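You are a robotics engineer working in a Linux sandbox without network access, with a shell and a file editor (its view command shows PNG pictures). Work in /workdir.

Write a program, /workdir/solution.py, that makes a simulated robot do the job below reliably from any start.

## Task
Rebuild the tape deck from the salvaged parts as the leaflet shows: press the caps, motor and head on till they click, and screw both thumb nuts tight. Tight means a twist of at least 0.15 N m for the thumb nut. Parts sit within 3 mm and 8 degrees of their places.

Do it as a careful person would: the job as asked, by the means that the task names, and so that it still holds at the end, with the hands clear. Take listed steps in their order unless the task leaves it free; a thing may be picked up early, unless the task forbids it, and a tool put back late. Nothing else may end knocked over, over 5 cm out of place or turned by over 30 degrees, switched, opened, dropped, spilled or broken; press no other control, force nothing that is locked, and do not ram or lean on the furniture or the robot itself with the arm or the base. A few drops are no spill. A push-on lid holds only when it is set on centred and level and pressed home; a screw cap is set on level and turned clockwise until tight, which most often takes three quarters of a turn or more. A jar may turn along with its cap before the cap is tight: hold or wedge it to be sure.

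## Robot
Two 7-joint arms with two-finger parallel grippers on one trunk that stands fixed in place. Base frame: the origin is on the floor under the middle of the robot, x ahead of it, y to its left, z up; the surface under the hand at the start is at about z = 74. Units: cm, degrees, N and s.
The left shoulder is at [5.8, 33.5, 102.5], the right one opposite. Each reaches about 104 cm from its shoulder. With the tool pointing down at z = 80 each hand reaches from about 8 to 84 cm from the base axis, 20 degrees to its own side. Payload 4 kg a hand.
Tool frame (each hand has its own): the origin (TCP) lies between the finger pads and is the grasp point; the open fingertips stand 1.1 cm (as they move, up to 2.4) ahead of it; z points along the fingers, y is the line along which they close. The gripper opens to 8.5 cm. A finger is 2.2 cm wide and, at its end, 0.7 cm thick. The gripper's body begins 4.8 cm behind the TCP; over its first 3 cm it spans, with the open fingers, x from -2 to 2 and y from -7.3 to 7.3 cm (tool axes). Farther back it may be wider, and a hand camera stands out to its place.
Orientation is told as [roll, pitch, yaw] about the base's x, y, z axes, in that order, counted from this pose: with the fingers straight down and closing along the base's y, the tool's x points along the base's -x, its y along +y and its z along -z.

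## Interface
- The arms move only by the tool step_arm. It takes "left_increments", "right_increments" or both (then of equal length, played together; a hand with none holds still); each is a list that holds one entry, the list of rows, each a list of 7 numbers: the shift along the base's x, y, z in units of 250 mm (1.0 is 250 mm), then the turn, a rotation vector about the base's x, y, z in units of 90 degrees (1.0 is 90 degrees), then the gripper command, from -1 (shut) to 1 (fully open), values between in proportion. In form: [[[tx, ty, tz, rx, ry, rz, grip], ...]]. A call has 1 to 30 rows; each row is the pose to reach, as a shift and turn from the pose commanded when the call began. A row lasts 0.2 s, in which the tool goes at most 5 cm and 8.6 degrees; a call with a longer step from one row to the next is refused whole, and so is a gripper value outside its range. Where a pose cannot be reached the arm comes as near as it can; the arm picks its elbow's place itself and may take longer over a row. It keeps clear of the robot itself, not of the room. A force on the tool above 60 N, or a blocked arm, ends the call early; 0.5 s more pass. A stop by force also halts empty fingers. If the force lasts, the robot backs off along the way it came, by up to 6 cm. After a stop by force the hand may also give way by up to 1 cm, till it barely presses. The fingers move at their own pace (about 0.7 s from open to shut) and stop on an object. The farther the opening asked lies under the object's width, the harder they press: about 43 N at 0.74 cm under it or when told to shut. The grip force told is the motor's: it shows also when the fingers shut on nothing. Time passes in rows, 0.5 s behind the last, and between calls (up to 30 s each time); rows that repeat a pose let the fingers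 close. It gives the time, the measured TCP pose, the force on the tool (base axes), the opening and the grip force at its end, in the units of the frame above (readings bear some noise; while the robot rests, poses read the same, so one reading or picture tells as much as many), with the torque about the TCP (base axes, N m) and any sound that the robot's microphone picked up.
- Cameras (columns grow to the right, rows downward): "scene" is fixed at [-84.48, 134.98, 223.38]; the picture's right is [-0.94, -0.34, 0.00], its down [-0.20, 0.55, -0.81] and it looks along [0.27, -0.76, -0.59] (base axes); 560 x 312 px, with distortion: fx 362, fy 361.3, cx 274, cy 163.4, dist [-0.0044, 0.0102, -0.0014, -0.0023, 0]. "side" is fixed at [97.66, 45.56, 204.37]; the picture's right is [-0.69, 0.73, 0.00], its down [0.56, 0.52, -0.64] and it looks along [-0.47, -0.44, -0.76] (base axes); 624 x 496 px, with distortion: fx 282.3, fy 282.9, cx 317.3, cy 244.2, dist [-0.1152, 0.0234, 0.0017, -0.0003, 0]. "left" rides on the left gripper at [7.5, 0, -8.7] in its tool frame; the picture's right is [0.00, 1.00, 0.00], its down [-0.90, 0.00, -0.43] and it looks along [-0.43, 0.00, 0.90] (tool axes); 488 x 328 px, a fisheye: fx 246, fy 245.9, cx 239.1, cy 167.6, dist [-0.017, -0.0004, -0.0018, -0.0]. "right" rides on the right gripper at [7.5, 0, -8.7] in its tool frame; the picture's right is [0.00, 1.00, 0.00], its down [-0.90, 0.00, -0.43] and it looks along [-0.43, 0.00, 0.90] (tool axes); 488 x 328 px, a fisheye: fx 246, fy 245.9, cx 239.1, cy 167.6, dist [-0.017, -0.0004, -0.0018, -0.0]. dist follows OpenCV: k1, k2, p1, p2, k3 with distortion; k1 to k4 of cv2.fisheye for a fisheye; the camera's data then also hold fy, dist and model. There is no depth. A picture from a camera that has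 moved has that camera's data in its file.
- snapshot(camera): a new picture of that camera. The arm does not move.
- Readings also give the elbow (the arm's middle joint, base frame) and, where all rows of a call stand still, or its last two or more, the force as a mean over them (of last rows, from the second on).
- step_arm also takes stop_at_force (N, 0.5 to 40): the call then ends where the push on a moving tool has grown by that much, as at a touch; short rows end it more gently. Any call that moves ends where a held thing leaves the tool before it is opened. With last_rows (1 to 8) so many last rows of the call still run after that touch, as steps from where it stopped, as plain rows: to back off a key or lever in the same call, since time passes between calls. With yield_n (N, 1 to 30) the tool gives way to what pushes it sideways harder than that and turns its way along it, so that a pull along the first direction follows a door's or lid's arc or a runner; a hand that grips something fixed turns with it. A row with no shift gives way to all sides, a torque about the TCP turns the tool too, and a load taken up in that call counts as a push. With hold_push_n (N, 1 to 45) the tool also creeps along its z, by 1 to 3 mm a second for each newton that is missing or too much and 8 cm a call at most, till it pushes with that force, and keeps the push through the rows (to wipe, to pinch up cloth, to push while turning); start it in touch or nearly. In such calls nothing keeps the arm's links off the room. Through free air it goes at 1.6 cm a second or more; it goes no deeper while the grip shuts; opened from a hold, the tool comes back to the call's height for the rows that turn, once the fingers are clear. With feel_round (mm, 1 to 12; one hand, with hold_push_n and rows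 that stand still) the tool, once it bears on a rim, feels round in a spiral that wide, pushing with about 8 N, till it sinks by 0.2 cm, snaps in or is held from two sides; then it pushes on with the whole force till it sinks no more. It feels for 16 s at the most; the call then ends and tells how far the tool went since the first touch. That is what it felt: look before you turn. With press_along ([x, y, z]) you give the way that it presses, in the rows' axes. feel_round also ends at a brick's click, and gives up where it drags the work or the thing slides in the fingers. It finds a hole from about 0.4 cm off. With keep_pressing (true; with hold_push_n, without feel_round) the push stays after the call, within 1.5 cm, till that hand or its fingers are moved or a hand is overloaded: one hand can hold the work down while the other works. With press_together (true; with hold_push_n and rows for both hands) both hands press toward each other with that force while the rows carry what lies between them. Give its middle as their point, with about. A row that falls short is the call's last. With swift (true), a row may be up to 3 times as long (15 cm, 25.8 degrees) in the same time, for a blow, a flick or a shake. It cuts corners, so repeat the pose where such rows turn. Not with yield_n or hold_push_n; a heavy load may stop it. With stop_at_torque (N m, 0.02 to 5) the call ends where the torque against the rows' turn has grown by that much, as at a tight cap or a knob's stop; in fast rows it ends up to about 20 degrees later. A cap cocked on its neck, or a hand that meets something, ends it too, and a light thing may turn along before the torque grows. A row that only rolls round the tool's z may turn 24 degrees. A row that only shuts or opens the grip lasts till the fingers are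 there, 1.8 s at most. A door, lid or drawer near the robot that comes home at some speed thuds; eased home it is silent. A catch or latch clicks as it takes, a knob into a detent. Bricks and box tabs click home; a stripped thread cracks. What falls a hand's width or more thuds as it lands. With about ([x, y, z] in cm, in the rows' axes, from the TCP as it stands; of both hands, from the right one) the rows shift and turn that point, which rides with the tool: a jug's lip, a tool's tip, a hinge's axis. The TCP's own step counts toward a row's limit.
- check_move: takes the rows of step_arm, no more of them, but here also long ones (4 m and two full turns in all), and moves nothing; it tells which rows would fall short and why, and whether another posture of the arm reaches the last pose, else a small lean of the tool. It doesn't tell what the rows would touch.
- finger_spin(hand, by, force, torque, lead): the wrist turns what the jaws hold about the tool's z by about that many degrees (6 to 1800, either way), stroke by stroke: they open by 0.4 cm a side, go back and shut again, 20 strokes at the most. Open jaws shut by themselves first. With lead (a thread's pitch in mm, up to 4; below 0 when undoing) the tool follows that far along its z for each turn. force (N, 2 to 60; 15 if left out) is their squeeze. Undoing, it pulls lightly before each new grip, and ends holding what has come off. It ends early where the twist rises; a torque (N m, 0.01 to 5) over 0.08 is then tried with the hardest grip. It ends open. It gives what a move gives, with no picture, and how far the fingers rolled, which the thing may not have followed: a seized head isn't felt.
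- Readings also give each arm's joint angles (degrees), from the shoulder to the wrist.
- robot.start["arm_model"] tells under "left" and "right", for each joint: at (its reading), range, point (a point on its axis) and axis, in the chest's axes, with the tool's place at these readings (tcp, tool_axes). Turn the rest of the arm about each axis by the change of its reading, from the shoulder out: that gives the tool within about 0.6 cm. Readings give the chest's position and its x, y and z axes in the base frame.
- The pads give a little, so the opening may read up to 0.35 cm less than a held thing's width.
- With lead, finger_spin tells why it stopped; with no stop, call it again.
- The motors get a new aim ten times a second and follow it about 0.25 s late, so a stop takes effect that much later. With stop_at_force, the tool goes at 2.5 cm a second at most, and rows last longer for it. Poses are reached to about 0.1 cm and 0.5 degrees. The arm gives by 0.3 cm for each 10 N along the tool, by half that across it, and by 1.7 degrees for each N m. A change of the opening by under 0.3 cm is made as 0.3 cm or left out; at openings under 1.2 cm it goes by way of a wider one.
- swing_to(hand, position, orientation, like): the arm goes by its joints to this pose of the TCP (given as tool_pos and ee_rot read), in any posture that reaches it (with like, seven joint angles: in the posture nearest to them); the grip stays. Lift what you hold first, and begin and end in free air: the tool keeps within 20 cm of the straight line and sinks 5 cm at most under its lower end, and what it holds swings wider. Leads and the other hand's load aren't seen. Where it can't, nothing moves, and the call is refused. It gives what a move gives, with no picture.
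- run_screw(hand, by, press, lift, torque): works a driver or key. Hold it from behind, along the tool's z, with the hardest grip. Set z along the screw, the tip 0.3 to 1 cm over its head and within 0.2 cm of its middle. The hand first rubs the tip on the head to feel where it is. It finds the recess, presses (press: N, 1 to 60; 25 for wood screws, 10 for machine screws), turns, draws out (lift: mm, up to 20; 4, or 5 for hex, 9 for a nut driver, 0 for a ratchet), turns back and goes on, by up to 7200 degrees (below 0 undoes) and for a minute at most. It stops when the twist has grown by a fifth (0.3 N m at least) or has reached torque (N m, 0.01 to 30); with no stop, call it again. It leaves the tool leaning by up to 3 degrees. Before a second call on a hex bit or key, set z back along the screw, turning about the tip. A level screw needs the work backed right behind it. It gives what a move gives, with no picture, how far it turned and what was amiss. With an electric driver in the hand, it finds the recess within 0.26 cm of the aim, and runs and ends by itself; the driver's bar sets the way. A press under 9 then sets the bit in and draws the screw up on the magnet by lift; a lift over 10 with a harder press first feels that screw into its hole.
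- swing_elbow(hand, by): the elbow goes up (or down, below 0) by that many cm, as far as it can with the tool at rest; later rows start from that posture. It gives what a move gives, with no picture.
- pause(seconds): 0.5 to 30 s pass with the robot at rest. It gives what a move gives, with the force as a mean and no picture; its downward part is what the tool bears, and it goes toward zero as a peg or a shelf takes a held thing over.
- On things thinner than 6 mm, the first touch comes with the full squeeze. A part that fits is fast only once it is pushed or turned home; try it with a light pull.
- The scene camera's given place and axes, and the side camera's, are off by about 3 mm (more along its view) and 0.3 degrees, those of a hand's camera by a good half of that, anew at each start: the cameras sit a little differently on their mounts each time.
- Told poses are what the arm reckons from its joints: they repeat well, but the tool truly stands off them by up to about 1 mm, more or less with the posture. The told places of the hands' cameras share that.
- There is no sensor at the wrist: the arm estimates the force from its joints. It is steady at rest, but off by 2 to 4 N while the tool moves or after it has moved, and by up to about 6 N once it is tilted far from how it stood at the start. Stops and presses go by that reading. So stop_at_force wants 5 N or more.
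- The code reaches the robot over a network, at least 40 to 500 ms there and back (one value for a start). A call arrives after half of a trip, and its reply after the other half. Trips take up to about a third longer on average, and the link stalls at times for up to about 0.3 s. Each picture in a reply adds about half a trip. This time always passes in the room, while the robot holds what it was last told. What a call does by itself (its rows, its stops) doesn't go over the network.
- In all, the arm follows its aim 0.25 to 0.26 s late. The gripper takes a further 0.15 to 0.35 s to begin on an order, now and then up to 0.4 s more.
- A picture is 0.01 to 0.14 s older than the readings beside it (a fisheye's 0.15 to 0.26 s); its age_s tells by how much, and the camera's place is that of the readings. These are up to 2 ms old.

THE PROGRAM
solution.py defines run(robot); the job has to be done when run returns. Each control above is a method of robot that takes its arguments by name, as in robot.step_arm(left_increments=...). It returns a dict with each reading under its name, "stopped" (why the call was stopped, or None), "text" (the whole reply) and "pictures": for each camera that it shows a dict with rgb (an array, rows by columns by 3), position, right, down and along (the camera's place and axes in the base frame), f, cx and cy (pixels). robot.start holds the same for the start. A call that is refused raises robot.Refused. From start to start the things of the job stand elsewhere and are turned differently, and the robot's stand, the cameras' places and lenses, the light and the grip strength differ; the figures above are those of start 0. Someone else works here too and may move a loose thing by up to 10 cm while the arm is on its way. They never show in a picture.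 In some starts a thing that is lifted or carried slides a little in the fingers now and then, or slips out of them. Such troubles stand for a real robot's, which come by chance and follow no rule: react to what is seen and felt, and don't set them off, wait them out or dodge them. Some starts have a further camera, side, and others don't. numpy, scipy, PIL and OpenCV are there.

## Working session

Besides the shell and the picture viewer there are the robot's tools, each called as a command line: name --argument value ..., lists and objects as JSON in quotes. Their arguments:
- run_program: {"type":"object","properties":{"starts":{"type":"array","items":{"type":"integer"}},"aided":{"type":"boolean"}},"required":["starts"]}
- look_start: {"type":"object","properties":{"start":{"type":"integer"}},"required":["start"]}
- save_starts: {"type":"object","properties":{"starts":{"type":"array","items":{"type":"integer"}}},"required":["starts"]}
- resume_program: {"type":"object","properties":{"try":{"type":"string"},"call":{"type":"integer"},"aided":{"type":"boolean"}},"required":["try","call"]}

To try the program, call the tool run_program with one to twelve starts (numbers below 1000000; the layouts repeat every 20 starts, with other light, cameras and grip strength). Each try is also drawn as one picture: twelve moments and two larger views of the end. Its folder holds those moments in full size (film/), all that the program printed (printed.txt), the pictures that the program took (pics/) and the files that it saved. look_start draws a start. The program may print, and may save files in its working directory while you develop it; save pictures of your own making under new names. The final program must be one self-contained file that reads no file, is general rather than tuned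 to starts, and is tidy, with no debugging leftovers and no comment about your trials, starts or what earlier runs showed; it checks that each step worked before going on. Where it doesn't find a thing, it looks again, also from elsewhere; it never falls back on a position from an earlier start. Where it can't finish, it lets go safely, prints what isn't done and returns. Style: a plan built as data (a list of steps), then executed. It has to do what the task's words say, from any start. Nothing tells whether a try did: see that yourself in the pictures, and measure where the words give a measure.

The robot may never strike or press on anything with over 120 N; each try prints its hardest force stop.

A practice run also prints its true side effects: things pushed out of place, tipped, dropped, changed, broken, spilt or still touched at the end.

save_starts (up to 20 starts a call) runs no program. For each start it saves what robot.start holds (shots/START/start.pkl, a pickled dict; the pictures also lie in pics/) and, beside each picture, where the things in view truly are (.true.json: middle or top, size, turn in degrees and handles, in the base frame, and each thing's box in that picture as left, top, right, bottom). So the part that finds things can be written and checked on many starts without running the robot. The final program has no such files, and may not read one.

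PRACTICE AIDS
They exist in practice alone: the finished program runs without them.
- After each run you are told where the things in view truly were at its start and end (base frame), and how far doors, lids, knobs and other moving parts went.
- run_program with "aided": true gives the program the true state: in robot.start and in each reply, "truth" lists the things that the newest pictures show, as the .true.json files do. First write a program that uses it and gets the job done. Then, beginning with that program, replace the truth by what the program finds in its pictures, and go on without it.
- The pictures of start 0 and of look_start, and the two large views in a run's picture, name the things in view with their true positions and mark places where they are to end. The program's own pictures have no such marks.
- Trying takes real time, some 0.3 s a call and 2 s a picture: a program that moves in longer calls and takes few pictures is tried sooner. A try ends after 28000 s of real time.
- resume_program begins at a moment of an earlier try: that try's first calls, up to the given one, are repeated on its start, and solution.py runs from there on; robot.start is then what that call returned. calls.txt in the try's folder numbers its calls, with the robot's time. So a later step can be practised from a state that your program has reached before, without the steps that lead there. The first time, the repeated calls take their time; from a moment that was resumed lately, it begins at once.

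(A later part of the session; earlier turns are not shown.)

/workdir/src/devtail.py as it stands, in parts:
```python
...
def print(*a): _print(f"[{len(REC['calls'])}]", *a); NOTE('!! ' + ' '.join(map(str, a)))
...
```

run_program --starts '[100,101,102,103,104,105,106,107,108,109,110,111]'

```text
start 100: the program ran to its end; ended at 1689 s after 709 calls; force stops 0; side effects: none; picture: runs/020_start100/film.png
truly, at the start (base frame, cm): reel table middle [75.7, 16.1, 75.1], turned -100.0 degrees; idler gear middle [46.5, 18.4, 75.0], turned -99.0 degrees; guide roller middle [46.6, -16.9, 75.2], turned 2.0 degrees; reel table middle [55.0, 45.6, 75.1], turned 100.0 degrees; idler gear middle [51.7, 33.3, 75.0], turned 48.0 degrees; guide roller middle [44.1, -26.2, 75.2], turned 83.0 degrees; cam gear middle [53.1, 24.2, 75.0], turned 92.0 degrees; capstan flywheel middle [59.0, -27.8, 75.1], turned -60.0 degrees; pinch roller middle [56.9, -37.9, 75.0], turned -31.0 degrees; lower drum middle [48.4, 0.5, 74.9], turned 86.0 degrees; upper drum middle [75.8, -21.1, 74.8], turned -11.0 degrees; cross brace middle [72.5, 34.0, 75.8], turned -90.0 degrees; loading motor middle [66.7, 40.2, 75.2], turned 113.0 degrees; audio head middle [44.6, -8.7, 74.8], turned -3.0 degrees; drum cap middle [48.4, 10.3, 74.7], turned -37.0 degrees; reel cap middle [45.9, 48.2, 74.6], turned -59.0 degrees
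truly, at the end (base frame, cm): reel table middle [58.0, 11.2, 77.7], turned -114.0 degrees; idler gear middle [58.0, 6.9, 77.6], turned -100.0 degrees; guide roller middle [63.8, 10.8, 77.8], turned 1.0 degrees; reel table middle [58.0, -1.2, 77.7], turned 101.0 degrees; idler gear middle [58.0, 3.2, 77.6], turned 49.0 degrees; guide roller middle [63.8, 0.2, 77.8], turned 100.0 degrees; cam gear middle [67.4, 14.5, 77.6], turned 98.0 degrees; capstan flywheel middle [67.7, -5.0, 77.7], turned -45.0 degrees; pinch roller middle [62.5, -4.7, 77.6], turned 31.0 degrees; lower drum middle [66.4, 5.5, 77.5], turned 145.0 degrees; upper drum middle [66.4, 5.5, 79.2], turned 0.0 degrees; cross brace middle [58.1, 4.9, 81.0], turned -90.0 degrees; loading motor middle [62.0, 15.5, 78.4], turned -156.0 degrees; audio head middle [68.2, 0.2, 77.9], turned 90.0 degrees; drum cap middle [66.4, 5.5, 80.8], turned -37.0 degrees; reel cap middle [58.0, -1.2, 79.5], turned -60.0 degrees
upper drum: stopped in row 2 (right hand): the held thing left the tool; the commanded pose is now the measured one
right hand: it slipped out of the fingers
thumb nut: it slipped out of the fingers
The tape deck is rebuilt.

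start 101: the program ran to its end; ended at 1486 s after 675 calls; force stops 0; side effects: none; picture: runs/020_start101/film.png
truly, at the start (base frame, cm): reel table middle [35.0, 34.8, 75.1], turned 100.0 degrees; idler gear middle [60.9, 16.7, 75.0], turned -94.0 degrees; guide roller middle [31.5, 10.5, 75.2], turned 155.0 degrees; reel table middle [45.1, 31.1, 75.1], turned 108.0 degrees; idler gear middle [65.1, 33.8, 75.0], turned 101.0 degrees; guide roller middle [31.5, -41.0, 75.2], turned 61.0 degrees; cam gear middle [42.4, 41.0, 75.0], turned -18.0 degrees; capstan flywheel middle [43.2, -34.2, 75.1], turned 5.0 degrees; pinch roller middle [55.8, -15.3, 75.0], turned -15.0 degrees; lower drum middle [44.2, -17.3, 74.9], turned -154.0 degrees; upper drum middle [59.1, -22.7, 74.8], turned -40.0 degrees; cross brace middle [57.5, 34.0, 75.8], turned -90.0 degrees; loading motor middle [36.3, 49.5, 75.2], turned 49.0 degrees; audio head middle [32.8, -22.3, 74.8], turned -155.0 degrees; drum cap middle [61.9, -13.3, 74.7], turned -75.0 degrees; reel cap middle [27.5, 27.0, 74.6], turned 66.0 degrees
truly, at the end (base frame, cm): reel table middle [43.1, -1.2, 77.7], turned 84.0 degrees; idler gear middle [43.0, 6.8, 77.6], turned -94.0 degrees; reel table middle [43.0, 11.2, 77.7], turned 112.0 degrees; idler gear middle [43.0, 3.2, 77.6], turned 103.0 degrees; guide roller middle [48.8, 0.2, 77.8], turned 61.0 degrees; cam gear middle [52.4, 14.5, 77.6], turned -22.0 degrees; capstan flywheel middle [52.6, -5.0, 77.7], turned -9.0 degrees; pinch roller middle [47.5, -4.8, 77.6], turned 44.0 degrees; lower drum middle [51.4, 5.5, 77.5], turned 175.0 degrees; upper drum middle [51.4, 5.5, 79.2], turned -45.0 degrees; cross brace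 middle [43.0, 5.0, 81.0], turned -90.0 degrees; loading motor middle [47.0, 15.5, 78.4], turned 16.0 degrees; audio head middle [53.2, 0.2, 77.9], turned 90.0 degrees; drum cap middle [51.4, 5.5, 80.8], turned -76.0 degrees; thumb nut middle [43.0, 16.8, 82.1], turned 45.0 degrees; thumb nut middle [43.0, -6.8, 82.1], turned 21.0 degrees
audio head: it is not where it was
The tape deck is rebuilt.

start 102: the program ran to its end; ended at 773 s after 324 calls; force stops 0; side effects: none; picture: runs/020_start102/film.png
truly, at the start (base frame, cm): reel table middle [34.8, -3.9, 75.1], turned 174.0 degrees; idler gear middle [48.7, 12.9, 75.0], turned -82.0 degrees; guide roller middle [49.6, -28.6, 75.2], turned -122.0 degrees; reel table middle [41.0, 30.6, 75.1], turned -140.0 degrees; idler gear middle [43.4, 17.6, 75.0], turned -86.0 degrees; guide roller middle [54.9, -53.0, 75.2], turned -169.0 degrees; cam gear middle [56.2, 22.7, 75.0], turned -18.0 degrees; capstan flywheel middle [38.9, -30.3, 75.1], turned 152.0 degrees; pinch roller middle [63.0, -50.9, 75.0], turned -149.0 degrees; lower drum middle [50.9, -38.1, 74.9], turned 9.0 degrees; upper drum middle [64.5, -37.6, 74.8], turned -139.0 degrees; cross brace middle [62.5, 19.0, 75.8], turned -90.0 degrees; loading motor middle [81.3, 15.0, 75.2], turned 80.0 degrees; audio head middle [38.5, -54.5, 74.8], turned 170.0 degrees; drum cap middle [66.2, -15.9, 74.7], turned 150.0 degrees; reel cap middle [50.6, 7.0, 74.6], turned -47.0 degrees
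truly, at the end (base frame, cm): reel table middle [34.8, -3.9, 75.1], turned 174.0 degrees; idler gear middle [47.2, -9.9, 78.4], turned -121.0 degrees; guide roller middle [49.6, -28.6, 75.2], turned -122.0 degrees; reel table middle [41.0, 30.6, 75.1], turned -140.0 degrees; idler gear middle [42.6, 18.2, 75.0], turned -86.0 degrees; guide roller middle [54.9, -53.0, 75.2], turned -169.0 degrees; cam gear middle [56.2, 22.7, 75.0], turned -18.0 degrees; capstan flywheel middle [38.9, -30.3, 75.1], turned 152.0 degrees; pinch roller middle [63.0, -50.9, 75.0], turned -149.0 degrees; lower drum middle [50.9, -38.1, 74.9], turned 9.0 degrees; upper drum middle [64.5, -37.6, 74.8], turned -139.0 degrees; cross brace middle [62.5, 19.0, 75.8], turned -90.0 degrees; loading motor middle [81.3, 15.0, 75.2], turned 80.0 degrees; audio head middle [38.5, -54.5, 74.8], turned 170.0 degrees; drum cap middle [66.2, -15.9, 74.7], turned 150.0 degrees; reel cap middle [50.6, 7.0, 74.6], turned -47.0 degrees
idler gear: it slipped out of the fingers
idler gear: it would not stay put
idler gear: it would not stay put
idler gear: it would not stay put
idler gear: it would not stay put
idler gear: it would not stay put
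idler gear: it would not stay put
idler gear: it would not stay put
idler gear: it would not stay put
idler gear: it would not stay put
idler gear: the fingers did not close on it
idler gear: it would not stay put
Stopped at the idler gear: too many setbacks
Not done: idler gear, idler gear, reel table, reel table, reel cap, reel cap, motor, cam gear, flywheel, audio head, pinch roller, guide roller, guide roller, lower drum, upper drum, drum cap, cross brace, thumb nut, thumb nut

start 103: the program ran to its end; ended at 2008 s after 743 calls; force stops 0; side effects: none; picture: runs/020_start103/film.png
truly, at the start (base frame, cm): reel table middle [35.1, 32.6, 75.1], turned -32.0 degrees; idler gear middle [31.9, -3.9, 75.0], turned -109.0 degrees; guide roller middle [35.6, -17.0, 75.2], turned -93.0 degrees; reel table middle [44.8, 30.9, 75.1], turned -69.0 degrees; idler gear middle [40.9, 46.0, 75.0], turned 174.0 degrees; guide roller middle [34.5, -13.1, 75.2], turned 68.0 degrees; cam gear middle [32.2, 43.0, 75.0], turned -29.0 degrees; capstan flywheel middle [30.4, -39.0, 75.1], turned 58.0 degrees; pinch roller middle [41.7, -13.1, 75.0], turned -105.0 degrees; lower drum middle [55.2, -17.1, 74.9], turned -162.0 degrees; upper drum middle [66.3, -21.1, 74.8], turned 73.0 degrees; cross brace middle [57.5, 34.0, 75.8], turned -90.0 degrees; loading motor middle [52.9, 48.6, 75.2], turned -64.0 degrees; audio head middle [30.8, 4.1, 74.8], turned -44.0 degrees; drum cap middle [57.7, -30.4, 74.7], turned -12.0 degrees; reel cap middle [60.5, 5.6, 74.6], turned 61.0 degrees
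truly, at the end (base frame, cm): reel table middle [43.1, -1.2, 77.7], turned -34.0 degrees; idler gear middle [43.0, 6.8, 77.6], turned -112.0 degrees; guide roller middle [48.8, 0.2, 77.8], turned -96.0 degrees; reel table middle [43.0, 11.3, 77.7], turned -68.0 degrees; idler gear middle [43.1, 3.2, 77.6], turned 175.0 degrees; guide roller middle [48.8, 10.8, 77.8], turned 69.0 degrees; cam gear middle [52.4, 14.5, 77.6], turned -23.0 degrees; capstan flywheel middle [52.7, -5.0, 77.7], turned 59.0 degrees; pinch roller middle [47.5, -4.7, 77.6], turned -167.0 degrees; lower drum middle [51.4, 5.5, 77.5], turned -151.0 degrees; upper drum middle [51.4, 5.6, 79.2], turned 66.0 degrees; cross brace middle [43.0, 5.0, 81.0], turned -90.0 degrees; loading motor middle [47.0, 15.5, 78.4], turned 127.0 degrees; audio head middle [53.2, 0.2, 77.9], turned -90.0 degrees; drum cap middle [51.4, 5.5, 80.8], turned -11.0 degrees; thumb nut middle [43.0, -6.8, 82.1], turned 57.0 degrees
flywheel: stopped in row 3 (right hand): the held thing left the tool; the commanded pose is now the measured one
right hand: it slipped out of the fingers
thumb nut: it slipped out of the fingers
The tape deck is rebuilt.

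start 104: the program ran to its end; ended at 1783 s after 721 calls; force stops 0; side effects: none; picture: runs/020_start104/film.png
truly, at the start (base frame, cm): reel table middle [48.9, 16.4, 75.1], turned -176.0 degrees; idler gear middle [65.5, 21.9, 75.0], turned -62.0 degrees; guide roller middle [48.9, 0.6, 75.2], turned -175.0 degrees; reel table middle [47.1, 27.4, 75.1], turned -51.0 degrees; idler gear middle [77.8, 1.1, 75.0], turned 119.0 degrees; guide roller middle [63.0, -25.3, 75.2], turned -116.0 degrees; cam gear middle [47.5, 41.1, 75.0], turned -43.0 degrees; capstan flywheel middle [55.2, -33.3, 75.1], turned -177.0 degrees; pinch roller middle [55.5, -18.3, 75.0], turned -1.0 degrees; lower drum middle [44.7, -17.7, 74.9], turned 6.0 degrees; upper drum middle [70.4, -41.8, 74.8], turned 178.0 degrees; cross brace middle [72.5, 29.0, 75.8], turned -90.0 degrees; loading motor middle [56.3, 25.8, 75.2], turned 141.0 degrees; audio head middle [51.8, -25.3, 74.8], turned -101.0 degrees; drum cap middle [69.9, -32.3, 74.7], turned -47.0 degrees; reel cap middle [40.7, 21.8, 74.6], turned -13.0 degrees
truly, at the end (base frame, cm): reel table middle [58.0, 6.2, 77.7], turned -174.0 degrees; idler gear middle [58.0, 1.8, 77.6], turned -66.0 degrees; guide roller middle [63.9, 5.8, 77.8], turned -173.0 degrees; reel table middle [58.0, -6.2, 77.7], turned -50.0 degrees; idler gear middle [58.1, -1.8, 77.6], turned 91.0 degrees; guide roller middle [63.8, -4.8, 77.8], turned -116.0 degrees; cam gear middle [67.4, 9.6, 77.6], turned -38.0 degrees; capstan flywheel middle [67.6, -9.9, 77.7], turned -164.0 degrees; lower drum middle [66.5, 0.5, 77.5], turned 6.0 degrees; upper drum middle [66.4, 0.6, 79.2], turned 178.0 degrees; cross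 brace middle [58.0, 0.1, 81.0], turned -90.0 degrees; loading motor middle [62.0, 10.5, 78.4], turned -139.0 degrees; audio head middle [68.2, -4.8, 77.9], turned 90.0 degrees; drum cap middle [66.4, 0.5, 80.8], turned -46.0 degrees
drum cap: the fingers did not close on it
drum cap: it is not where it was
The tape deck is rebuilt.

start 105: the program ran to its end; ended at 1612 s after 662 calls; force stops 0; side effects: none; picture: runs/020_start105/film.png
truly, at the start (base frame, cm): reel table middle [38.7, 28.2, 75.1], turned 128.0 degrees; idler gear middle [63.9, 33.6, 75.0], turned -131.0 degrees; guide roller middle [33.1, 15.7, 75.2], turned -125.0 degrees; reel table middle [45.1, 46.5, 75.1], turned 14.0 degrees; idler gear middle [52.3, 35.1, 75.0], turned -2.0 degrees; guide roller middle [28.5, -5.5, 75.2], turned -82.0 degrees; cam gear middle [48.9, 27.2, 75.0], turned 75.0 degrees; capstan flywheel middle [57.1, -15.9, 75.1], turned -33.0 degrees; pinch roller middle [32.4, -40.5, 75.0], turned 25.0 degrees; lower drum middle [30.9, 1.8, 74.9], turned 173.0 degrees; upper drum middle [38.8, -34.3, 74.8], turned -85.0 degrees; cross brace middle [57.5, 34.0, 75.8], turned -90.0 degrees; loading motor middle [62.7, 19.9, 75.2], turned -6.0 degrees; audio head middle [45.2, -30.2, 74.8], turned -41.0 degrees; drum cap middle [61.9, 0.6, 74.7], turned 28.0 degrees; reel cap middle [30.1, 11.5, 74.6], turned -26.0 degrees
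truly, at the end (base frame, cm): reel table middle [43.0, 11.2, 77.7], turned 128.0 degrees; idler gear middle [43.0, 6.9, 77.6], turned -131.0 degrees; reel table middle [43.0, -1.2, 77.7], turned 15.0 degrees; idler gear middle [43.0, 3.2, 77.6], turned 3.0 degrees; guide roller middle [48.8, 0.2, 77.8], turned -82.0 degrees; cam gear middle [52.4, 14.5, 77.6], turned 76.0 degrees; capstan flywheel middle [52.7, -5.0, 77.7], turned -33.0 degrees; pinch roller middle [47.5, -4.7, 77.6], turned 25.0 degrees; lower drum middle [51.4, 5.5, 77.5], turned 175.0 degrees; upper drum middle [51.4, 5.6, 79.2], turned -85.0 degrees; cross brace middle [43.0, 5.1, 81.0], turned -90.0 degrees; loading motor middle [47.0, 15.5, 78.4], turned -150.0 degrees; audio head middle [53.2, 0.2, 77.9], turned 90.0 degrees; thumb nut middle [43.0, 16.8, 82.1], turned 173.0 degrees; thumb nut middle [43.0, -6.8, 82.1], turned 69.0 degrees
idler gear: it is not where it was
idler gear: it is not where it was
The tape deck is rebuilt.

start 106: the program ran to its end; ended at 1849 s after 702 calls; force stops 0; side effects: none; picture: runs/020_start106/film.png
truly, at the start (base frame, cm): reel table middle [42.6, 17.3, 75.1], turned 30.0 degrees; idler gear middle [90.9, 23.5, 75.0], turned -81.0 degrees; guide roller middle [79.9, -7.4, 75.2], turned 121.0 degrees; reel table middle [57.3, 27.8, 75.1], turned -121.0 degrees; idler gear middle [77.1, 17.4, 75.0], turned -10.0 degrees; guide roller middle [66.9, -28.7, 75.2], turned -120.0 degrees; cam gear middle [60.2, 39.8, 75.0], turned -162.0 degrees; capstan flywheel middle [48.5, -18.3, 75.1], turned -86.0 degrees; pinch roller middle [74.2, -35.5, 75.0], turned 114.0 degrees; lower drum middle [67.3, -21.9, 74.9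], turned -14.0 degrees; upper drum middle [44.5, -5.5, 74.8], turned -173.0 degrees; cross brace middle [72.5, 29.0, 75.8], turned -90.0 degrees; loading motor middle [79.2, 9.4, 75.2], turned 80.0 degrees; audio head middle [63.6, -16.0, 74.8], turned -172.0 degrees; drum cap middle [43.1, 10.5, 74.7], turned 16.0 degrees; reel cap middle [48.8, 29.7, 74.6], turned 39.0 degrees
truly, at the end (base frame, cm): reel table middle [58.1, -6.2, 77.7], turned 30.0 degrees; idler gear middle [58.0, -1.8, 77.6], turned -112.0 degrees; guide roller middle [63.8, -4.8, 77.8], turned 91.0 degrees; reel table middle [58.0, 6.2, 77.7], turned -123.0 degrees; idler gear middle [58.0, 1.8, 77.6], turned -13.0 degrees; guide roller middle [63.8, 5.9, 77.8], turned -119.0 degrees; cam gear middle [67.4, 9.5, 77.6], turned -161.0 degrees; capstan flywheel middle [67.7, -10.0, 77.7], turned -85.0 degrees; pinch roller middle [62.6, -9.8, 77.6], turned 173.0 degrees; lower drum middle [66.4, 0.6, 77.5], turned -29.0 degrees; upper drum middle [66.4, 0.5, 79.2], turned -173.0 degrees; cross brace middle [58.1, -0.1, 81.0], turned -90.0 degrees; loading motor middle [62.0, 10.5, 78.4], turned 23.0 degrees; audio head middle [68.2, -4.8, 77.9], turned 90.0 degrees; drum cap middle [66.4, 0.5, 80.8], turned 16.0 degrees; thumb nut middle [58.0, -11.8, 82.1], turned 107.0 degrees
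The tape deck is rebuilt.

start 107: the program ran to its end; ended at 2317 s after 892 calls; force stops 0; side effects: none; picture: runs/020_start107/film.png
truly, at the start (base frame, cm): reel table middle [28.1, 10.5, 75.1], turned 17.0 degrees; idler gear middle [72.7, 14.5, 75.0], turned -78.0 degrees; guide roller middle [49.3, -46.2, 75.2], turned 164.0 degrees; reel table middle [43.3, 17.5, 75.1], turned 158.0 degrees; idler gear middle [65.7, 27.7, 75.0], turned -33.0 degrees; guide roller middle [34.6, -8.1, 75.2], turned 46.0 degrees; cam gear middle [39.8, 27.5, 75.0], turned 162.0 degrees; capstan flywheel middle [31.6, -17.3, 75.1], turned 31.0 degrees; pinch roller middle [48.7, -40.1, 75.0], turned -162.0 degrees; lower drum middle [38.9, -31.8, 74.9], turned 17.0 degrees; upper drum middle [36.4, -42.6, 74.8], turned -38.0 degrees; cross brace middle [57.5, 19.0, 75.8], turned -90.0 degrees; loading motor middle [28.5, -6.9, 75.2], turned 167.0 degrees; audio head middle [47.2, -29.9, 74.8], turned 136.0 degrees; drum cap middle [30.8, -33.1, 74.7], turned -20.0 degrees; reel cap middle [53.5, 14.3, 74.6], turned -21.0 degrees
truly, at the end (base frame, cm): reel table middle [43.0, -16.2, 77.7], turned -7.0 degrees; idler gear middle [43.0, -11.8, 77.6], turned -80.0 degrees; guide roller middle [48.9, -14.8, 77.8], turned 165.0 degrees; reel table middle [43.0, -3.8, 77.7], turned 158.0 degrees; idler gear middle [43.0, -8.2, 77.6], turned -32.0 degrees; guide roller middle [48.8, -4.2, 77.8], turned 52.0 degrees; cam gear middle [52.4, -0.5, 77.6], turned -177.0 degrees; capstan flywheel middle [52.6, -20.0, 77.7], turned 30.0 degrees; pinch roller middle [47.5, -19.8, 77.6], turned 140.0 degrees; lower drum middle [51.5, -9.5,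 77.5], turned 14.0 degrees; upper drum middle [51.4, -9.5, 79.2], turned -45.0 degrees; cross brace middle [43.1, -10.0, 81.0], turned -90.0 degrees; loading motor middle [47.0, 0.5, 78.4], turned -64.0 degrees; audio head middle [53.2, -14.8, 77.9], turned -90.0 degrees; drum cap middle [51.4, -9.5, 80.8], turned -22.0 degrees; reel cap middle [43.0, -16.2, 79.5], turned -21.0 degrees
cam gear: it slipped out of the fingers
cam gear: it would not stay put
cam gear: it would not stay put
cam gear: it would not stay put
cam gear: it would not stay put
cam gear: it would not stay put
cam gear: it would not stay put
lower drum: it slipped out of the fingers
The tape deck is rebuilt.

start 108: the program ran to its end; ended at 1715 s after 618 calls; force stops 0; side effects: none; picture: runs/020_start108/film.png
truly, at the start (base frame, cm): reel table middle [37.9, -5.6, 75.1], turned 36.0 degrees; idler gear middle [42.9, 14.0, 75.0], turned -90.0 degrees; guide roller middle [44.2, -7.5, 75.2], turned 65.0 degrees; reel table middle [50.5, 28.8, 75.1], turned 103.0 degrees; idler gear middle [72.7, 10.9, 75.0], turned 125.0 degrees; guide roller middle [49.2, -42.4, 75.2], turned 28.0 degrees; cam gear middle [60.3, 33.0, 75.0], turned 12.0 degrees; capstan flywheel middle [37.8, -32.0, 75.1], turned 157.0 degrees; pinch roller middle [65.3, -30.5, 75.0], turned 9.0 degrees; lower drum middle [42.2, -14.9, 74.9], turned 133.0 degrees; upper drum middle [60.1, -55.3, 74.8], turned 0.0 degrees; cross brace middle [67.5, 24.0, 75.8], turned -90.0 degrees; loading motor middle [43.2, 20.3, 75.2], turned -55.0 degrees; audio head middle [42.1, -25.1, 74.8], turned -89.0 degrees; drum cap middle [50.8, -30.3, 74.7], turned 108.0 degrees; reel cap middle [63.2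, 20.7, 74.6], turned -53.0 degrees
truly, at the end (base frame, cm): reel table middle [53.0, 1.2, 77.7], turned 36.0 degrees; idler gear middle [53.0, -3.1, 77.6], turned -90.0 degrees; guide roller middle [58.8, 0.9, 77.8], turned 65.0 degrees; reel table middle [53.0, -11.2, 77.7], turned 104.0 degrees; idler gear middle [53.1, -6.8, 77.6], turned 156.0 degrees; guide roller middle [58.9, -9.8, 77.8], turned 38.0 degrees; cam gear middle [62.4, 4.5, 77.6], turned 13.0 degrees; capstan flywheel middle [62.7, -15.0, 77.7], turned 112.0 degrees; pinch roller middle [57.5, -14.8, 77.6], turned 69.0 degrees; lower drum middle [61.4, -4.5, 77.5], turned 104.0 degrees; upper drum middle [61.4, -4.4, 79.2], turned 1.0 degrees; cross brace middle [53.1, -5.0, 81.0], turned -90.0 degrees; loading motor middle [57.0, 5.5, 78.4], turned 41.0 degrees; audio head middle [63.2, -9.8, 77.9], turned 90.0 degrees; drum cap middle [61.4, -4.5, 80.8], turned 108.0 degrees; thumb nut middle [53.0, -16.8, 82.1], turned 81.0 degrees
The tape deck is rebuilt.

start 109: the program ran to its end; ended at 928 s after 495 calls; force stops 0; side effects: none; picture: runs/020_start109/film.png
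truly, at the start (base frame, cm): reel table middle [45.2, 37.9, 75.1], turned 65.0 degrees; idler gear middle [32.2, -7.9, 75.0], turned -32.0 degrees; guide roller middle [49.1, -21.9, 75.2], turned -119.0 degrees; reel table middle [33.3, 7.1, 75.1], turned -90.0 degrees; idler gear middle [44.0, 19.1, 75.0], turned 91.0 degrees; guide roller middle [58.6, -34.9, 75.2], turned 161.0 degrees; cam gear middle [37.5, 21.1, 75.0], turned -125.0 degrees; capstan flywheel middle [42.8, -38.8, 75.1], turned 101.0 degrees; pinch roller middle [58.6, -28.8, 75.0], turned 8.0 degrees; lower drum middle [38.1, -24.3, 74.9], turned -108.0 degrees; upper drum middle [66.5, -10.1, 74.8], turned -90.0 degrees; cross brace middle [62.5, 29.0, 75.8], turned -90.0 degrees; loading motor middle [36.1, -0.4, 75.2], turned -107.0 degrees; audio head middle [53.9, -18.9, 74.8], turned 120.0 degrees; drum cap middle [73.0, -33.6, 74.7], turned 136.0 degrees; reel cap middle [43.8, 24.2, 74.6], turned 41.0 degrees
truly, at the end (base frame, cm): reel table middle [48.1, -6.2, 77.7], turned 67.0 degrees; idler gear middle [48.0, -1.8, 77.6], turned -29.0 degrees; guide roller middle [49.1, -21.9, 75.2], turned -119.0 degrees; reel table middle [48.0, 6.2, 77.7], turned -96.0 degrees; idler gear middle [48.1, 1.8, 77.6], turned 91.0 degrees; guide roller middle [58.6, -34.9, 75.2], turned 161.0 degrees; cam gear middle [43.1, 25.7, 75.0], turned -133.0 degrees; capstan flywheel middle [42.8, -38.8, 75.1], turned 101.0 degrees; pinch roller middle [58.6, -28.8, 75.0], turned 8.0 degrees; lower drum middle [38.1, -24.3, 74.9], turned -108.0 degrees; upper drum middle [66.5, -10.1, 74.8], turned -90.0 degrees; cross brace middle [62.5, 29.0, 75.8], turned -90.0 degrees; loading motor middle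 [52.0, 10.5, 78.4], turned 21.0 degrees; audio head middle [53.9, -18.9, 74.8], turned 120.0 degrees; drum cap middle [73.0, -33.6, 74.7], turned 136.0 degrees; reel cap middle [48.0, 6.2, 79.5], turned 39.0 degrees
cam gear: it slipped out of the fingers
cam gear: it is not where it was
cam gear: it is not where it was
cam gear: it would not stay put
cam gear: it would not stay put
cam gear: it would not stay put
cam gear: it would not stay put
cam gear: it would not stay put
cam gear: it would not stay put
cam gear: it would not stay put
cam gear: it would not stay put
cam gear: the fingers did not close on it
Stopped at the cam gear: too many setbacks
Not done: cam gear, flywheel, audio head, pinch roller, guide roller, guide roller, lower drum, upper drum, drum cap, cross brace, thumb nut, thumb nut

start 110: the program ran to its end; ended at 1884 s after 792 calls; force stops 1, the hardest at 60 N; side effects: none; picture: runs/020_start110/film.png
truly, at the start (base frame, cm): reel table middle [40.8, 7.2, 75.1], turned 121.0 degrees; idler gear middle [48.5, 1.9, 75.0], turned 122.0 degrees; guide roller middle [50.3, 16.4, 75.2], turned -29.0 degrees; reel table middle [45.8, 23.3, 75.1], turned 141.0 degrees; idler gear middle [84.5, 31.7, 75.0], turned 56.0 degrees; guide roller middle [47.1, -24.8, 75.2], turned 13.0 degrees; cam gear middle [44.4, 41.8, 75.0], turned 82.0 degrees; capstan flywheel middle [46.6, -11.2, 75.1], turned 66.0 degrees; pinch roller middle [57.0, -46.7, 75.0], turned 2.0 degrees; lower drum middle [73.8, -16.2, 74.9], turned -164.0 degrees; upper drum middle [66.5, -28.5, 74.8], turned -94.0 degrees; cross brace middle [72.5, 34.0, 75.8], turned -90.0 degrees; loading motor middle [60.6, 38.1, 75.2], turned -27.0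 degrees; audio head middle [76.5, -30.8, 74.8], turned 31.0 degrees; drum cap middle [45.9, -3.3, 74.7], turned -13.0 degrees; reel cap middle [55.5, 41.0, 74.6], turned -43.0 degrees
truly, at the end (base frame, cm): reel table middle [58.1, -1.2, 77.7], turned 120.0 degrees; idler gear middle [58.0, 3.2, 77.6], turned 125.0 degrees; guide roller middle [63.8, 10.8, 77.8], turned -40.0 degrees; reel table middle [58.0, 11.2, 77.7], turned 142.0 degrees; idler gear middle [58.0, 6.8, 77.6], turned -1.0 degrees; guide roller middle [63.8, 0.2, 77.8], turned 14.0 degrees; cam gear middle [67.5, 14.5, 77.6], turned 82.0 degrees; capstan flywheel middle [67.6, -5.0, 77.7], turned 50.0 degrees; lower drum middle [66.4, 5.5, 77.5], turned -105.0 degrees; upper drum middle [66.4, 5.5, 79.2], turned -64.0 degrees; cross brace middle [58.1, 5.0, 81.0], turned -90.0 degrees; loading motor middle [62.0, 15.5, 78.4], turned 123.0 degrees; drum cap middle [66.4, 5.5, 80.8], turned -13.0 degrees; reel cap middle [58.0, 11.2, 79.5], turned -43.0 degrees; thumb nut middle [58.0, 16.8, 82.1], turned -156.0 degrees; reel cap middle [58.0, -1.2, 79.5], turned 139.0 degrees
idler gear: the fingers did not close on it
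idler gear: it is not where it was
thumb nut: it slipped out of the fingers
thumb nut: it slipped out of the fingers
Stopped at the thumb nut: it does not get tight
Not done: thumb nut

start 111: the program ran to its end; ended at 1587 s after 629 calls; force stops 0; side effects: none; picture: runs/020_start111/film.png
truly, at the start (base frame, cm): reel table middle [59.9, 26.8, 75.1], turned -78.0 degrees; idler gear middle [50.7, 30.3, 75.0], turned 1.0 degrees; guide roller middle [52.4, -32.7, 75.2], turned 38.0 degrees; reel table middle [40.7, 27.0, 75.1], turned 99.0 degrees; idler gear middle [39.4, 36.7, 75.0], turned -18.0 degrees; guide roller middle [68.7, -1.1, 75.2], turned 23.0 degrees; cam gear middle [45.6, 41.7, 75.0], turned 178.0 degrees; capstan flywheel middle [66.1, -17.8, 75.1], turned 31.0 degrees; pinch roller middle [57.7, -29.3, 75.0], turned 107.0 degrees; lower drum middle [56.5, -17.1, 74.9], turned 161.0 degrees; upper drum middle [39.8, -38.3, 74.8], turned -168.0 degrees; cross brace middle [67.5, 34.0, 75.8], turned -90.0 degrees; loading motor middle [68.7, 15.2, 75.2], turned 69.0 degrees; audio head middle [71.6, -25.4, 74.8], turned 104.0 degrees; drum cap middle [64.3, -24.7, 74.7], turned 42.0 degrees; reel cap middle [74.7, 30.8, 74.6], turned -129.0 degrees
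truly, at the end (base frame, cm): reel table middle [53.0, 11.2, 77.7], turned -76.0 degrees; idler gear middle [53.1, 6.8, 77.6], turned 1.0 degrees; guide roller middle [58.9, 0.2, 77.8], turned 32.0 degrees; reel table middle [53.0, -1.2, 77.7], turned 103.0 degrees; idler gear middle [53.0, 3.2, 77.6], turned -21.0 degrees; guide roller middle [58.8, 10.8, 77.8], turned 7.0 degrees; cam gear middle [62.4, 14.5, 77.6], turned 179.0 degrees; capstan flywheel middle [62.7, -5.0, 77.7], turned 32.0 degrees; lower drum middle [61.4, 5.6, 77.5], turned 145.0 degrees; upper drum middle [61.4, 5.5, 79.2], turned -166.0 degrees; cross brace middle [53.0, 4.9, 81.0], turned -90.0 degrees; loading motor middle [57.0, 15.5, 78.4], turned 108.0 degrees; audio head middle [63.2, 0.2, 77.9], turned -90.0 degrees; drum cap middle [61.4, 5.5, 80.8], turned 42.0 degrees; thumb nut middle [53.0, 16.8, 82.1], turned -93.0 degrees
The tape deck is rebuilt.
```

View /workdir/runs/020_start110/film.png

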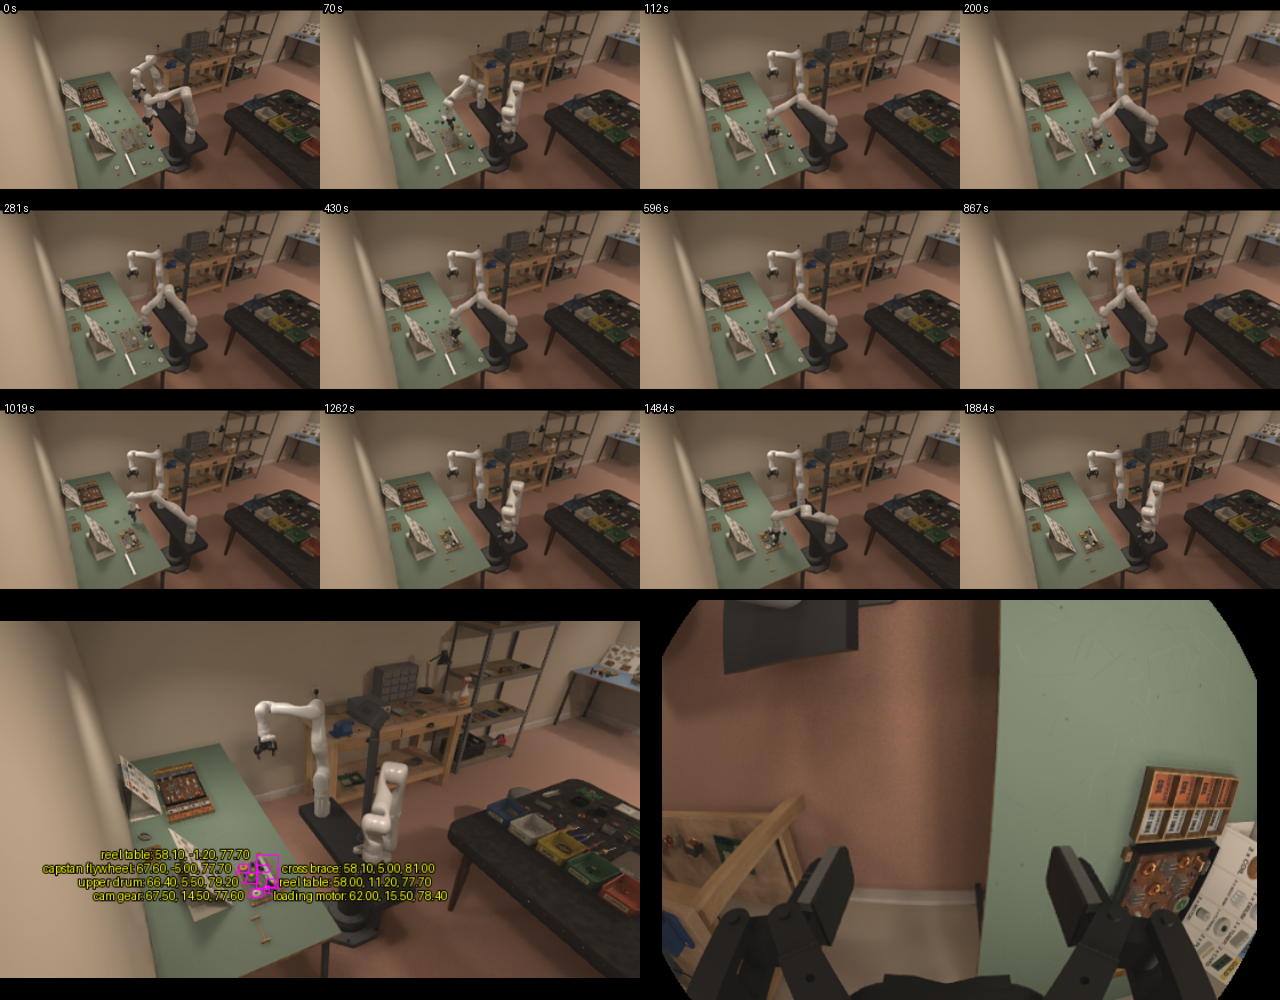

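```bash
cd /workdir && cp -r src src_bak_020 && ls runs/020_start110 runs/020_start110/film; ls runs/020_start110/pics | tail -30; tail -120 runs/020_start110/calls.txt | cut -c1-200
```

```text
runs/020_start110:
calls.txt
film
film.png
pics
printed.txt
solution.py

runs/020_start110/film:
00_0s.png
01_70s.png
02_112s.png
03_200s.png
04_281s.png
05_430s.png
06_596s.png
07_867s.png
08_1019s.png
09_1262s.png
10_1484s.png
11_1884s.png
706_left.json
706_left.png
729_right.json
729_right.png
746_left.json
746_left.png
751_left.json
751_left.png
759_right.json
759_right.png
777_left.json
777_left.png
781_left.json
781_left.png
785_left.json
785_left.png
805_left.json
805_left.png
813_right.json
813_right.png
818_right.json
818_right.png
823_right.json
823_right.png
827_right.json
827_right.png
832_right.json
832_right.png
836_right.json
836_right.png
673 1278.8 s snapshot
674 1283.0 s step_arm
675 1286.4 s step_arm
676 1288.1 s step_arm
677 1289.1 s step_arm
678 1291.0 s step_arm
679 1292.4 s step_arm
680 1294.7 s step_arm
681 1295.9 s step_arm
682 1297.3 s step_arm
683 1298.8 s step_arm
684 1300.6 s step_arm
685 1312.9 s swing_to
686 1313.9 s step_arm
687 1315.8 s step_arm
688 1323.6 s swing_to
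689 1324.9 s step_arm
690 1325.0 s snapshot
691 1327.4 s step_arm
692 1330.9 s step_arm
693 1332.5 s step_arm
694 1332.7 s snapshot
695 1334.3 s step_arm
696 1336.9 s step_arm
697 1343.3 s swing_to
698 1344.4 s step_arm
699 1346.2 s step_arm
700 1357.7 s swing_to
701 1359.0 s step_arm
702 1359.1 s snapshot
703 1360.9 s step_arm
704 1364.2 s step_arm
705 1365.8 s step_arm
706 1367.1 s step_arm
707 1369.5 s step_arm
708 1371.6 s step_arm
709 1373.8 s step_arm
710 1375.2 s step_arm
711 1376.7 s step_arm
712 1378.0 s step_arm
713 1379.7 s step_arm
714 1392.4 s swing_to
715 1393.5 s step_arm
716 1395.2 s step_arm
717 1401.3 s swing_to
718 1402.5 s step_arm
719 1402.7 s snapshot
720 1404.2 s step_arm
721 1407.6 s step_arm
722 1409.1 s step_arm
723 1409.2 s snapshot
724 1411.0 s step_arm
725 1413.9 s step_arm
726 1415.0 s step_arm
727 1415.2 s snapshot
728 1416.3 s step_arm
729 1417.4 s step_arm
730 1418.4 s step_arm
731 1419.5 s step_arm
732 1421.4 s step_arm
733 1483.7 s finger_spin
734 1556.0 s finger_spin
735 1607.4 s finger_spin
736 1608.7 s step_arm
737 1610.0 s step_arm
738 1611.7 s step_arm
739 1612.7 s step_arm
740 1616.2 s step_arm
741 1617.2 s step_arm
742 1619.8 s step_arm
743 1625.5 s swing_to
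744 1626.8 s step_arm
745 1626.9 s snapshot
746 1628.6 s step_arm
747 1630.5 s step_arm
748 1635.9 s swing_to
749 1637.0 s step_arm
750 1638.6 s step_arm
751 1650.9 s swing_to
752 1652.2 s step_arm
753 1652.3 s snapshot
754 1653.8 s step_arm
755 1654.9 s step_arm
756 1658.4 s step_arm
757 1659.8 s step_arm
758 1660.0 s snapshot
759 1661.6 s step_arm
760 1663.5 s step_arm
761 1664.8 s swing_to
762 1665.9 s step_arm
763 1666.0 s snapshot
764 1668.3 s step_arm
765 1669.6 s swing_to
766 1670.9 s step_arm
767 1671.0 s snapshot
768 1672.6 s step_arm
769 1673.6 s step_arm
770 1677.1 s step_arm
771 1678.5 s step_arm
772 1678.7 s snapshot
773 1680.5 s step_arm
774 1682.5 s step_arm
775 1683.6 s step_arm
776 1683.7 s snapshot
777 1684.9 s step_arm
778 1686.0 s step_arm
779 1687.0 s step_arm
780 1689.9 s step_arm
781 1750.7 s finger_spin
782 1823.0 s finger_spin
783 1861.1 s finger_spin
784 1863.3 s finger_spin
785 1865.4 s finger_spin
786 1867.6 s finger_spin
787 1869.8 s finger_spin
788 1871.9 s finger_spin
789 1873.0 s step_arm
790 1875.0 s step_arm
791 1883.3 s swing_to
792 1884.4 s step_arm
```

```bash
cd /workdir && cat > solution.py <<'EOF'
def run(robot):
    print({k: v for k, v in robot.start.items() if k.startswith('right_') or k in ('stopped', 'heard', 't')})
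    print(robot.start['text'][-900:])
    for i in range(3):
        r = robot.finger_spin(hand='right', by=1440, force=15, torque=.25, lead=1.)
        print('-----', r['stopped'])
        print('\n'.join(l for l in r['text'].split('\n') if not l.startswith(('left_', 'chest'))))
    robot.snapshot(camera='right')
EOF
echo ok
```

```text
ok
```

resume_program --try "020_start110" --call 782

```text
start 110: the program ran to its end; ended at 1866 s after 4 calls; force stops 1, the hardest at 60 N; side effects: none; picture: runs/021_start110/film.png
truly, at the start (base frame, cm): reel table middle [40.8, 7.2, 75.1], turned 121.0 degrees; idler gear middle [48.5, 1.9, 75.0], turned 122.0 degrees; guide roller middle [50.3, 16.4, 75.2], turned -29.0 degrees; reel table middle [45.8, 23.3, 75.1], turned 141.0 degrees; idler gear middle [84.5, 31.7, 75.0], turned 56.0 degrees; guide roller middle [47.1, -24.8, 75.2], turned 13.0 degrees; cam gear middle [44.4, 41.8, 75.0], turned 82.0 degrees; capstan flywheel middle [46.6, -11.2, 75.1], turned 66.0 degrees; pinch roller middle [57.0, -46.7, 75.0], turned 2.0 degrees; lower drum middle [73.8, -16.2, 74.9], turned -164.0 degrees; upper drum middle [66.5, -28.5, 74.8], turned -94.0 degrees; cross brace middle [72.5, 34.0, 75.8], turned -90.0 degrees; loading motor middle [60.6, 38.1, 75.2], turned -27.0 degrees; audio head middle [76.5, -30.8, 74.8], turned 31.0 degrees; drum cap middle [45.9, -3.3, 74.7], turned -13.0 degrees; reel cap middle [55.5, 41.0, 74.6], turned -43.0 degrees
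truly, at the end (base frame, cm): reel table middle [58.1, -1.2, 77.7], turned 120.0 degrees; idler gear middle [58.0, 3.2, 77.6], turned 125.0 degrees; guide roller middle [63.8, 10.8, 77.8], turned -40.0 degrees; reel table middle [58.0, 11.2, 77.7], turned 142.0 degrees; idler gear middle [58.0, 6.8, 77.6], turned -1.0 degrees; guide roller middle [63.8, 0.2, 77.8], turned 14.0 degrees; cam gear middle [67.5, 14.5, 77.6], turned 82.0 degrees; capstan flywheel middle [67.6, -5.0, 77.7], turned 50.0 degrees; pinch roller middle [62.6, -4.8, 77.6], turned -58.0 degrees; lower drum middle [66.4, 5.5, 77.5], turned -105.0 degrees; upper drum middle [66.4, 5.5, 79.2], turned -64.0 degrees; cross brace middle [58.1, 5.0, 81.0], turned -90.0 degrees; loading motor middle [62.0, 15.5, 78.4], turned 123.0 degrees; audio head middle [68.2, 0.2, 77.9], turned -90.0 degrees; drum cap middle [66.4, 5.5, 80.8], turned -13.0 degrees; reel cap middle [58.0, 11.2, 79.5], turned -43.0 degrees
 'right_width': 3.75, 'right_grip_force': 0.0, 'right_joint angles': [47.4, 51.6, 40.7, 74.2, -32.9, 65.7, -169.7], 'right_elbow': [28.99, -8.98, 128.3]}
t: 1823.0
left_tool_pos: [31.98, 58.04, 110.05]
left_ee_rot: [0.4, 0.1, 90.0]
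left_force: [-1.1, 0.7, 0.4]
left_mean force: [-1.07, 0.67, 0.37]
left_moment: [-0.07, -0.26, -0.12]
left_width: 8.51
left_grip_force: 0.0
left_joint angles: [-39.7, 6.8, 5.0, 89.2, -0.4, 84.5, 134.7]
left_elbow: [9.51, 36.61, 144.28]
right_tool_pos: [57.87, -6.82, 84.35]
right_ee_rot: [-1.0, -0.4, 14.8]
right_force: [-1.6, -0.2, -1.3]
right_mean force: [-1.45, 0.01, -1.12]
right_moment: [-0.02, -0.33, -0.1]
right_width: 3.75
right_grip_force: 0.0
right_joint angles: [47.4, 51.6, 40.7, 74.2, -32.9, 65.7, -169.7]
right_elbow: [28.99, -8.98, 128.3]
chest position: [0.01, 0.0, 102.47]
chest axes: [[1.0, 0.0, 0.0], [0.0, 1.0, 0.0], [0.0, 0.0, 1.0]]
fingers rolled: 900.0
strokes: 6
----- the force on the tool passed its limit at 60 N (the readings are from after the stop); the commanded pose is now the measured one
t: 1861.1
right_tool_pos: [58.0, -6.9, 85.23]
right_ee_rot: [1.4, 0.8, -165.3]
right_force: [-1.5, 0.1, -0.6]
right_moment: [-0.11, -0.34, -0.06]
right_width: 0.0
right_grip_force: 28.3
right_joint angles: [25.8, 46.5, -3.0, 72.7, 4.3, 60.4, -15.3]
right_elbow: [33.7, -20.2, 131.5]
stops so far: 1, the hardest at 60 N
stopped: the force on the tool passed its limit at 60 N (the readings are from after the stop); the commanded pose is now the measured one
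fingers rolled: 360.0
strokes: 3
----- the jaws are shut, and hold nothing
t: 1863.3
right_tool_pos: [58.02, -6.89, 85.24]
right_ee_rot: [1.4, 0.9, -165.3]
right_force: [-1.0, 0.0, -1.3]
right_mean force: [-1.1, 0.06, -1.16]
right_moment: [-0.1, -0.32, -0.07]
right_width: 0.0
right_grip_force: 27.7
right_joint angles: [25.8, 46.5, -3.0, 72.7, 4.3, 60.4, -15.3]
right_elbow: [33.7, -20.2, 131.5]
stops so far: 1, the hardest at 60 N
fingers rolled: 0.0
strokes: 0
stopped: the jaws are shut, and hold nothing
----- the jaws are shut, and hold nothing
t: 1865.4
right_tool_pos: [58.02, -6.9, 85.24]
right_ee_rot: [1.4, 0.9, -165.3]
right_force: [-1.1, 0.1, -1.2]
right_mean force: [-1.06, 0.12, -1.23]
right_moment: [-0.1, -0.33, -0.07]
right_width: 0.0
right_grip_force: 27.5
right_joint angles: [25.8, 46.5, -3.0, 72.7, 4.3, 60.4, -15.3]
right_elbow: [33.7, -20.2, 131.5]
stops so far: 1, the hardest at 60 N
fingers rolled: 0.0
strokes: 0
stopped: the jaws are shut, and hold nothing
```

```bash
cd /workdir && ls runs/021_start110/pics | tail -4; python3 - <<'EOF'
import cv2,glob,numpy as np
fs=[f'runs/020_start110/pics/{n}_right.png' for n in (818,823,827,832,836)]+sorted(glob.glob('runs/021_start110/pics/*right.png'))[-1:]
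ims=[np.clip(cv2.resize(cv2.imread(f)[100:300,130:350],None,fx=2,fy=2,interpolation=cv2.INTER_CUBIC)*1.5,0,255).astype(np.uint8) for f in fs]
cv2.imwrite('tmp/v0.png',np.vstack([np.hstack(ims[:3]),np.hstack(ims[3:])]))
EOF
```

```text
849_right.json
849_right.png
```

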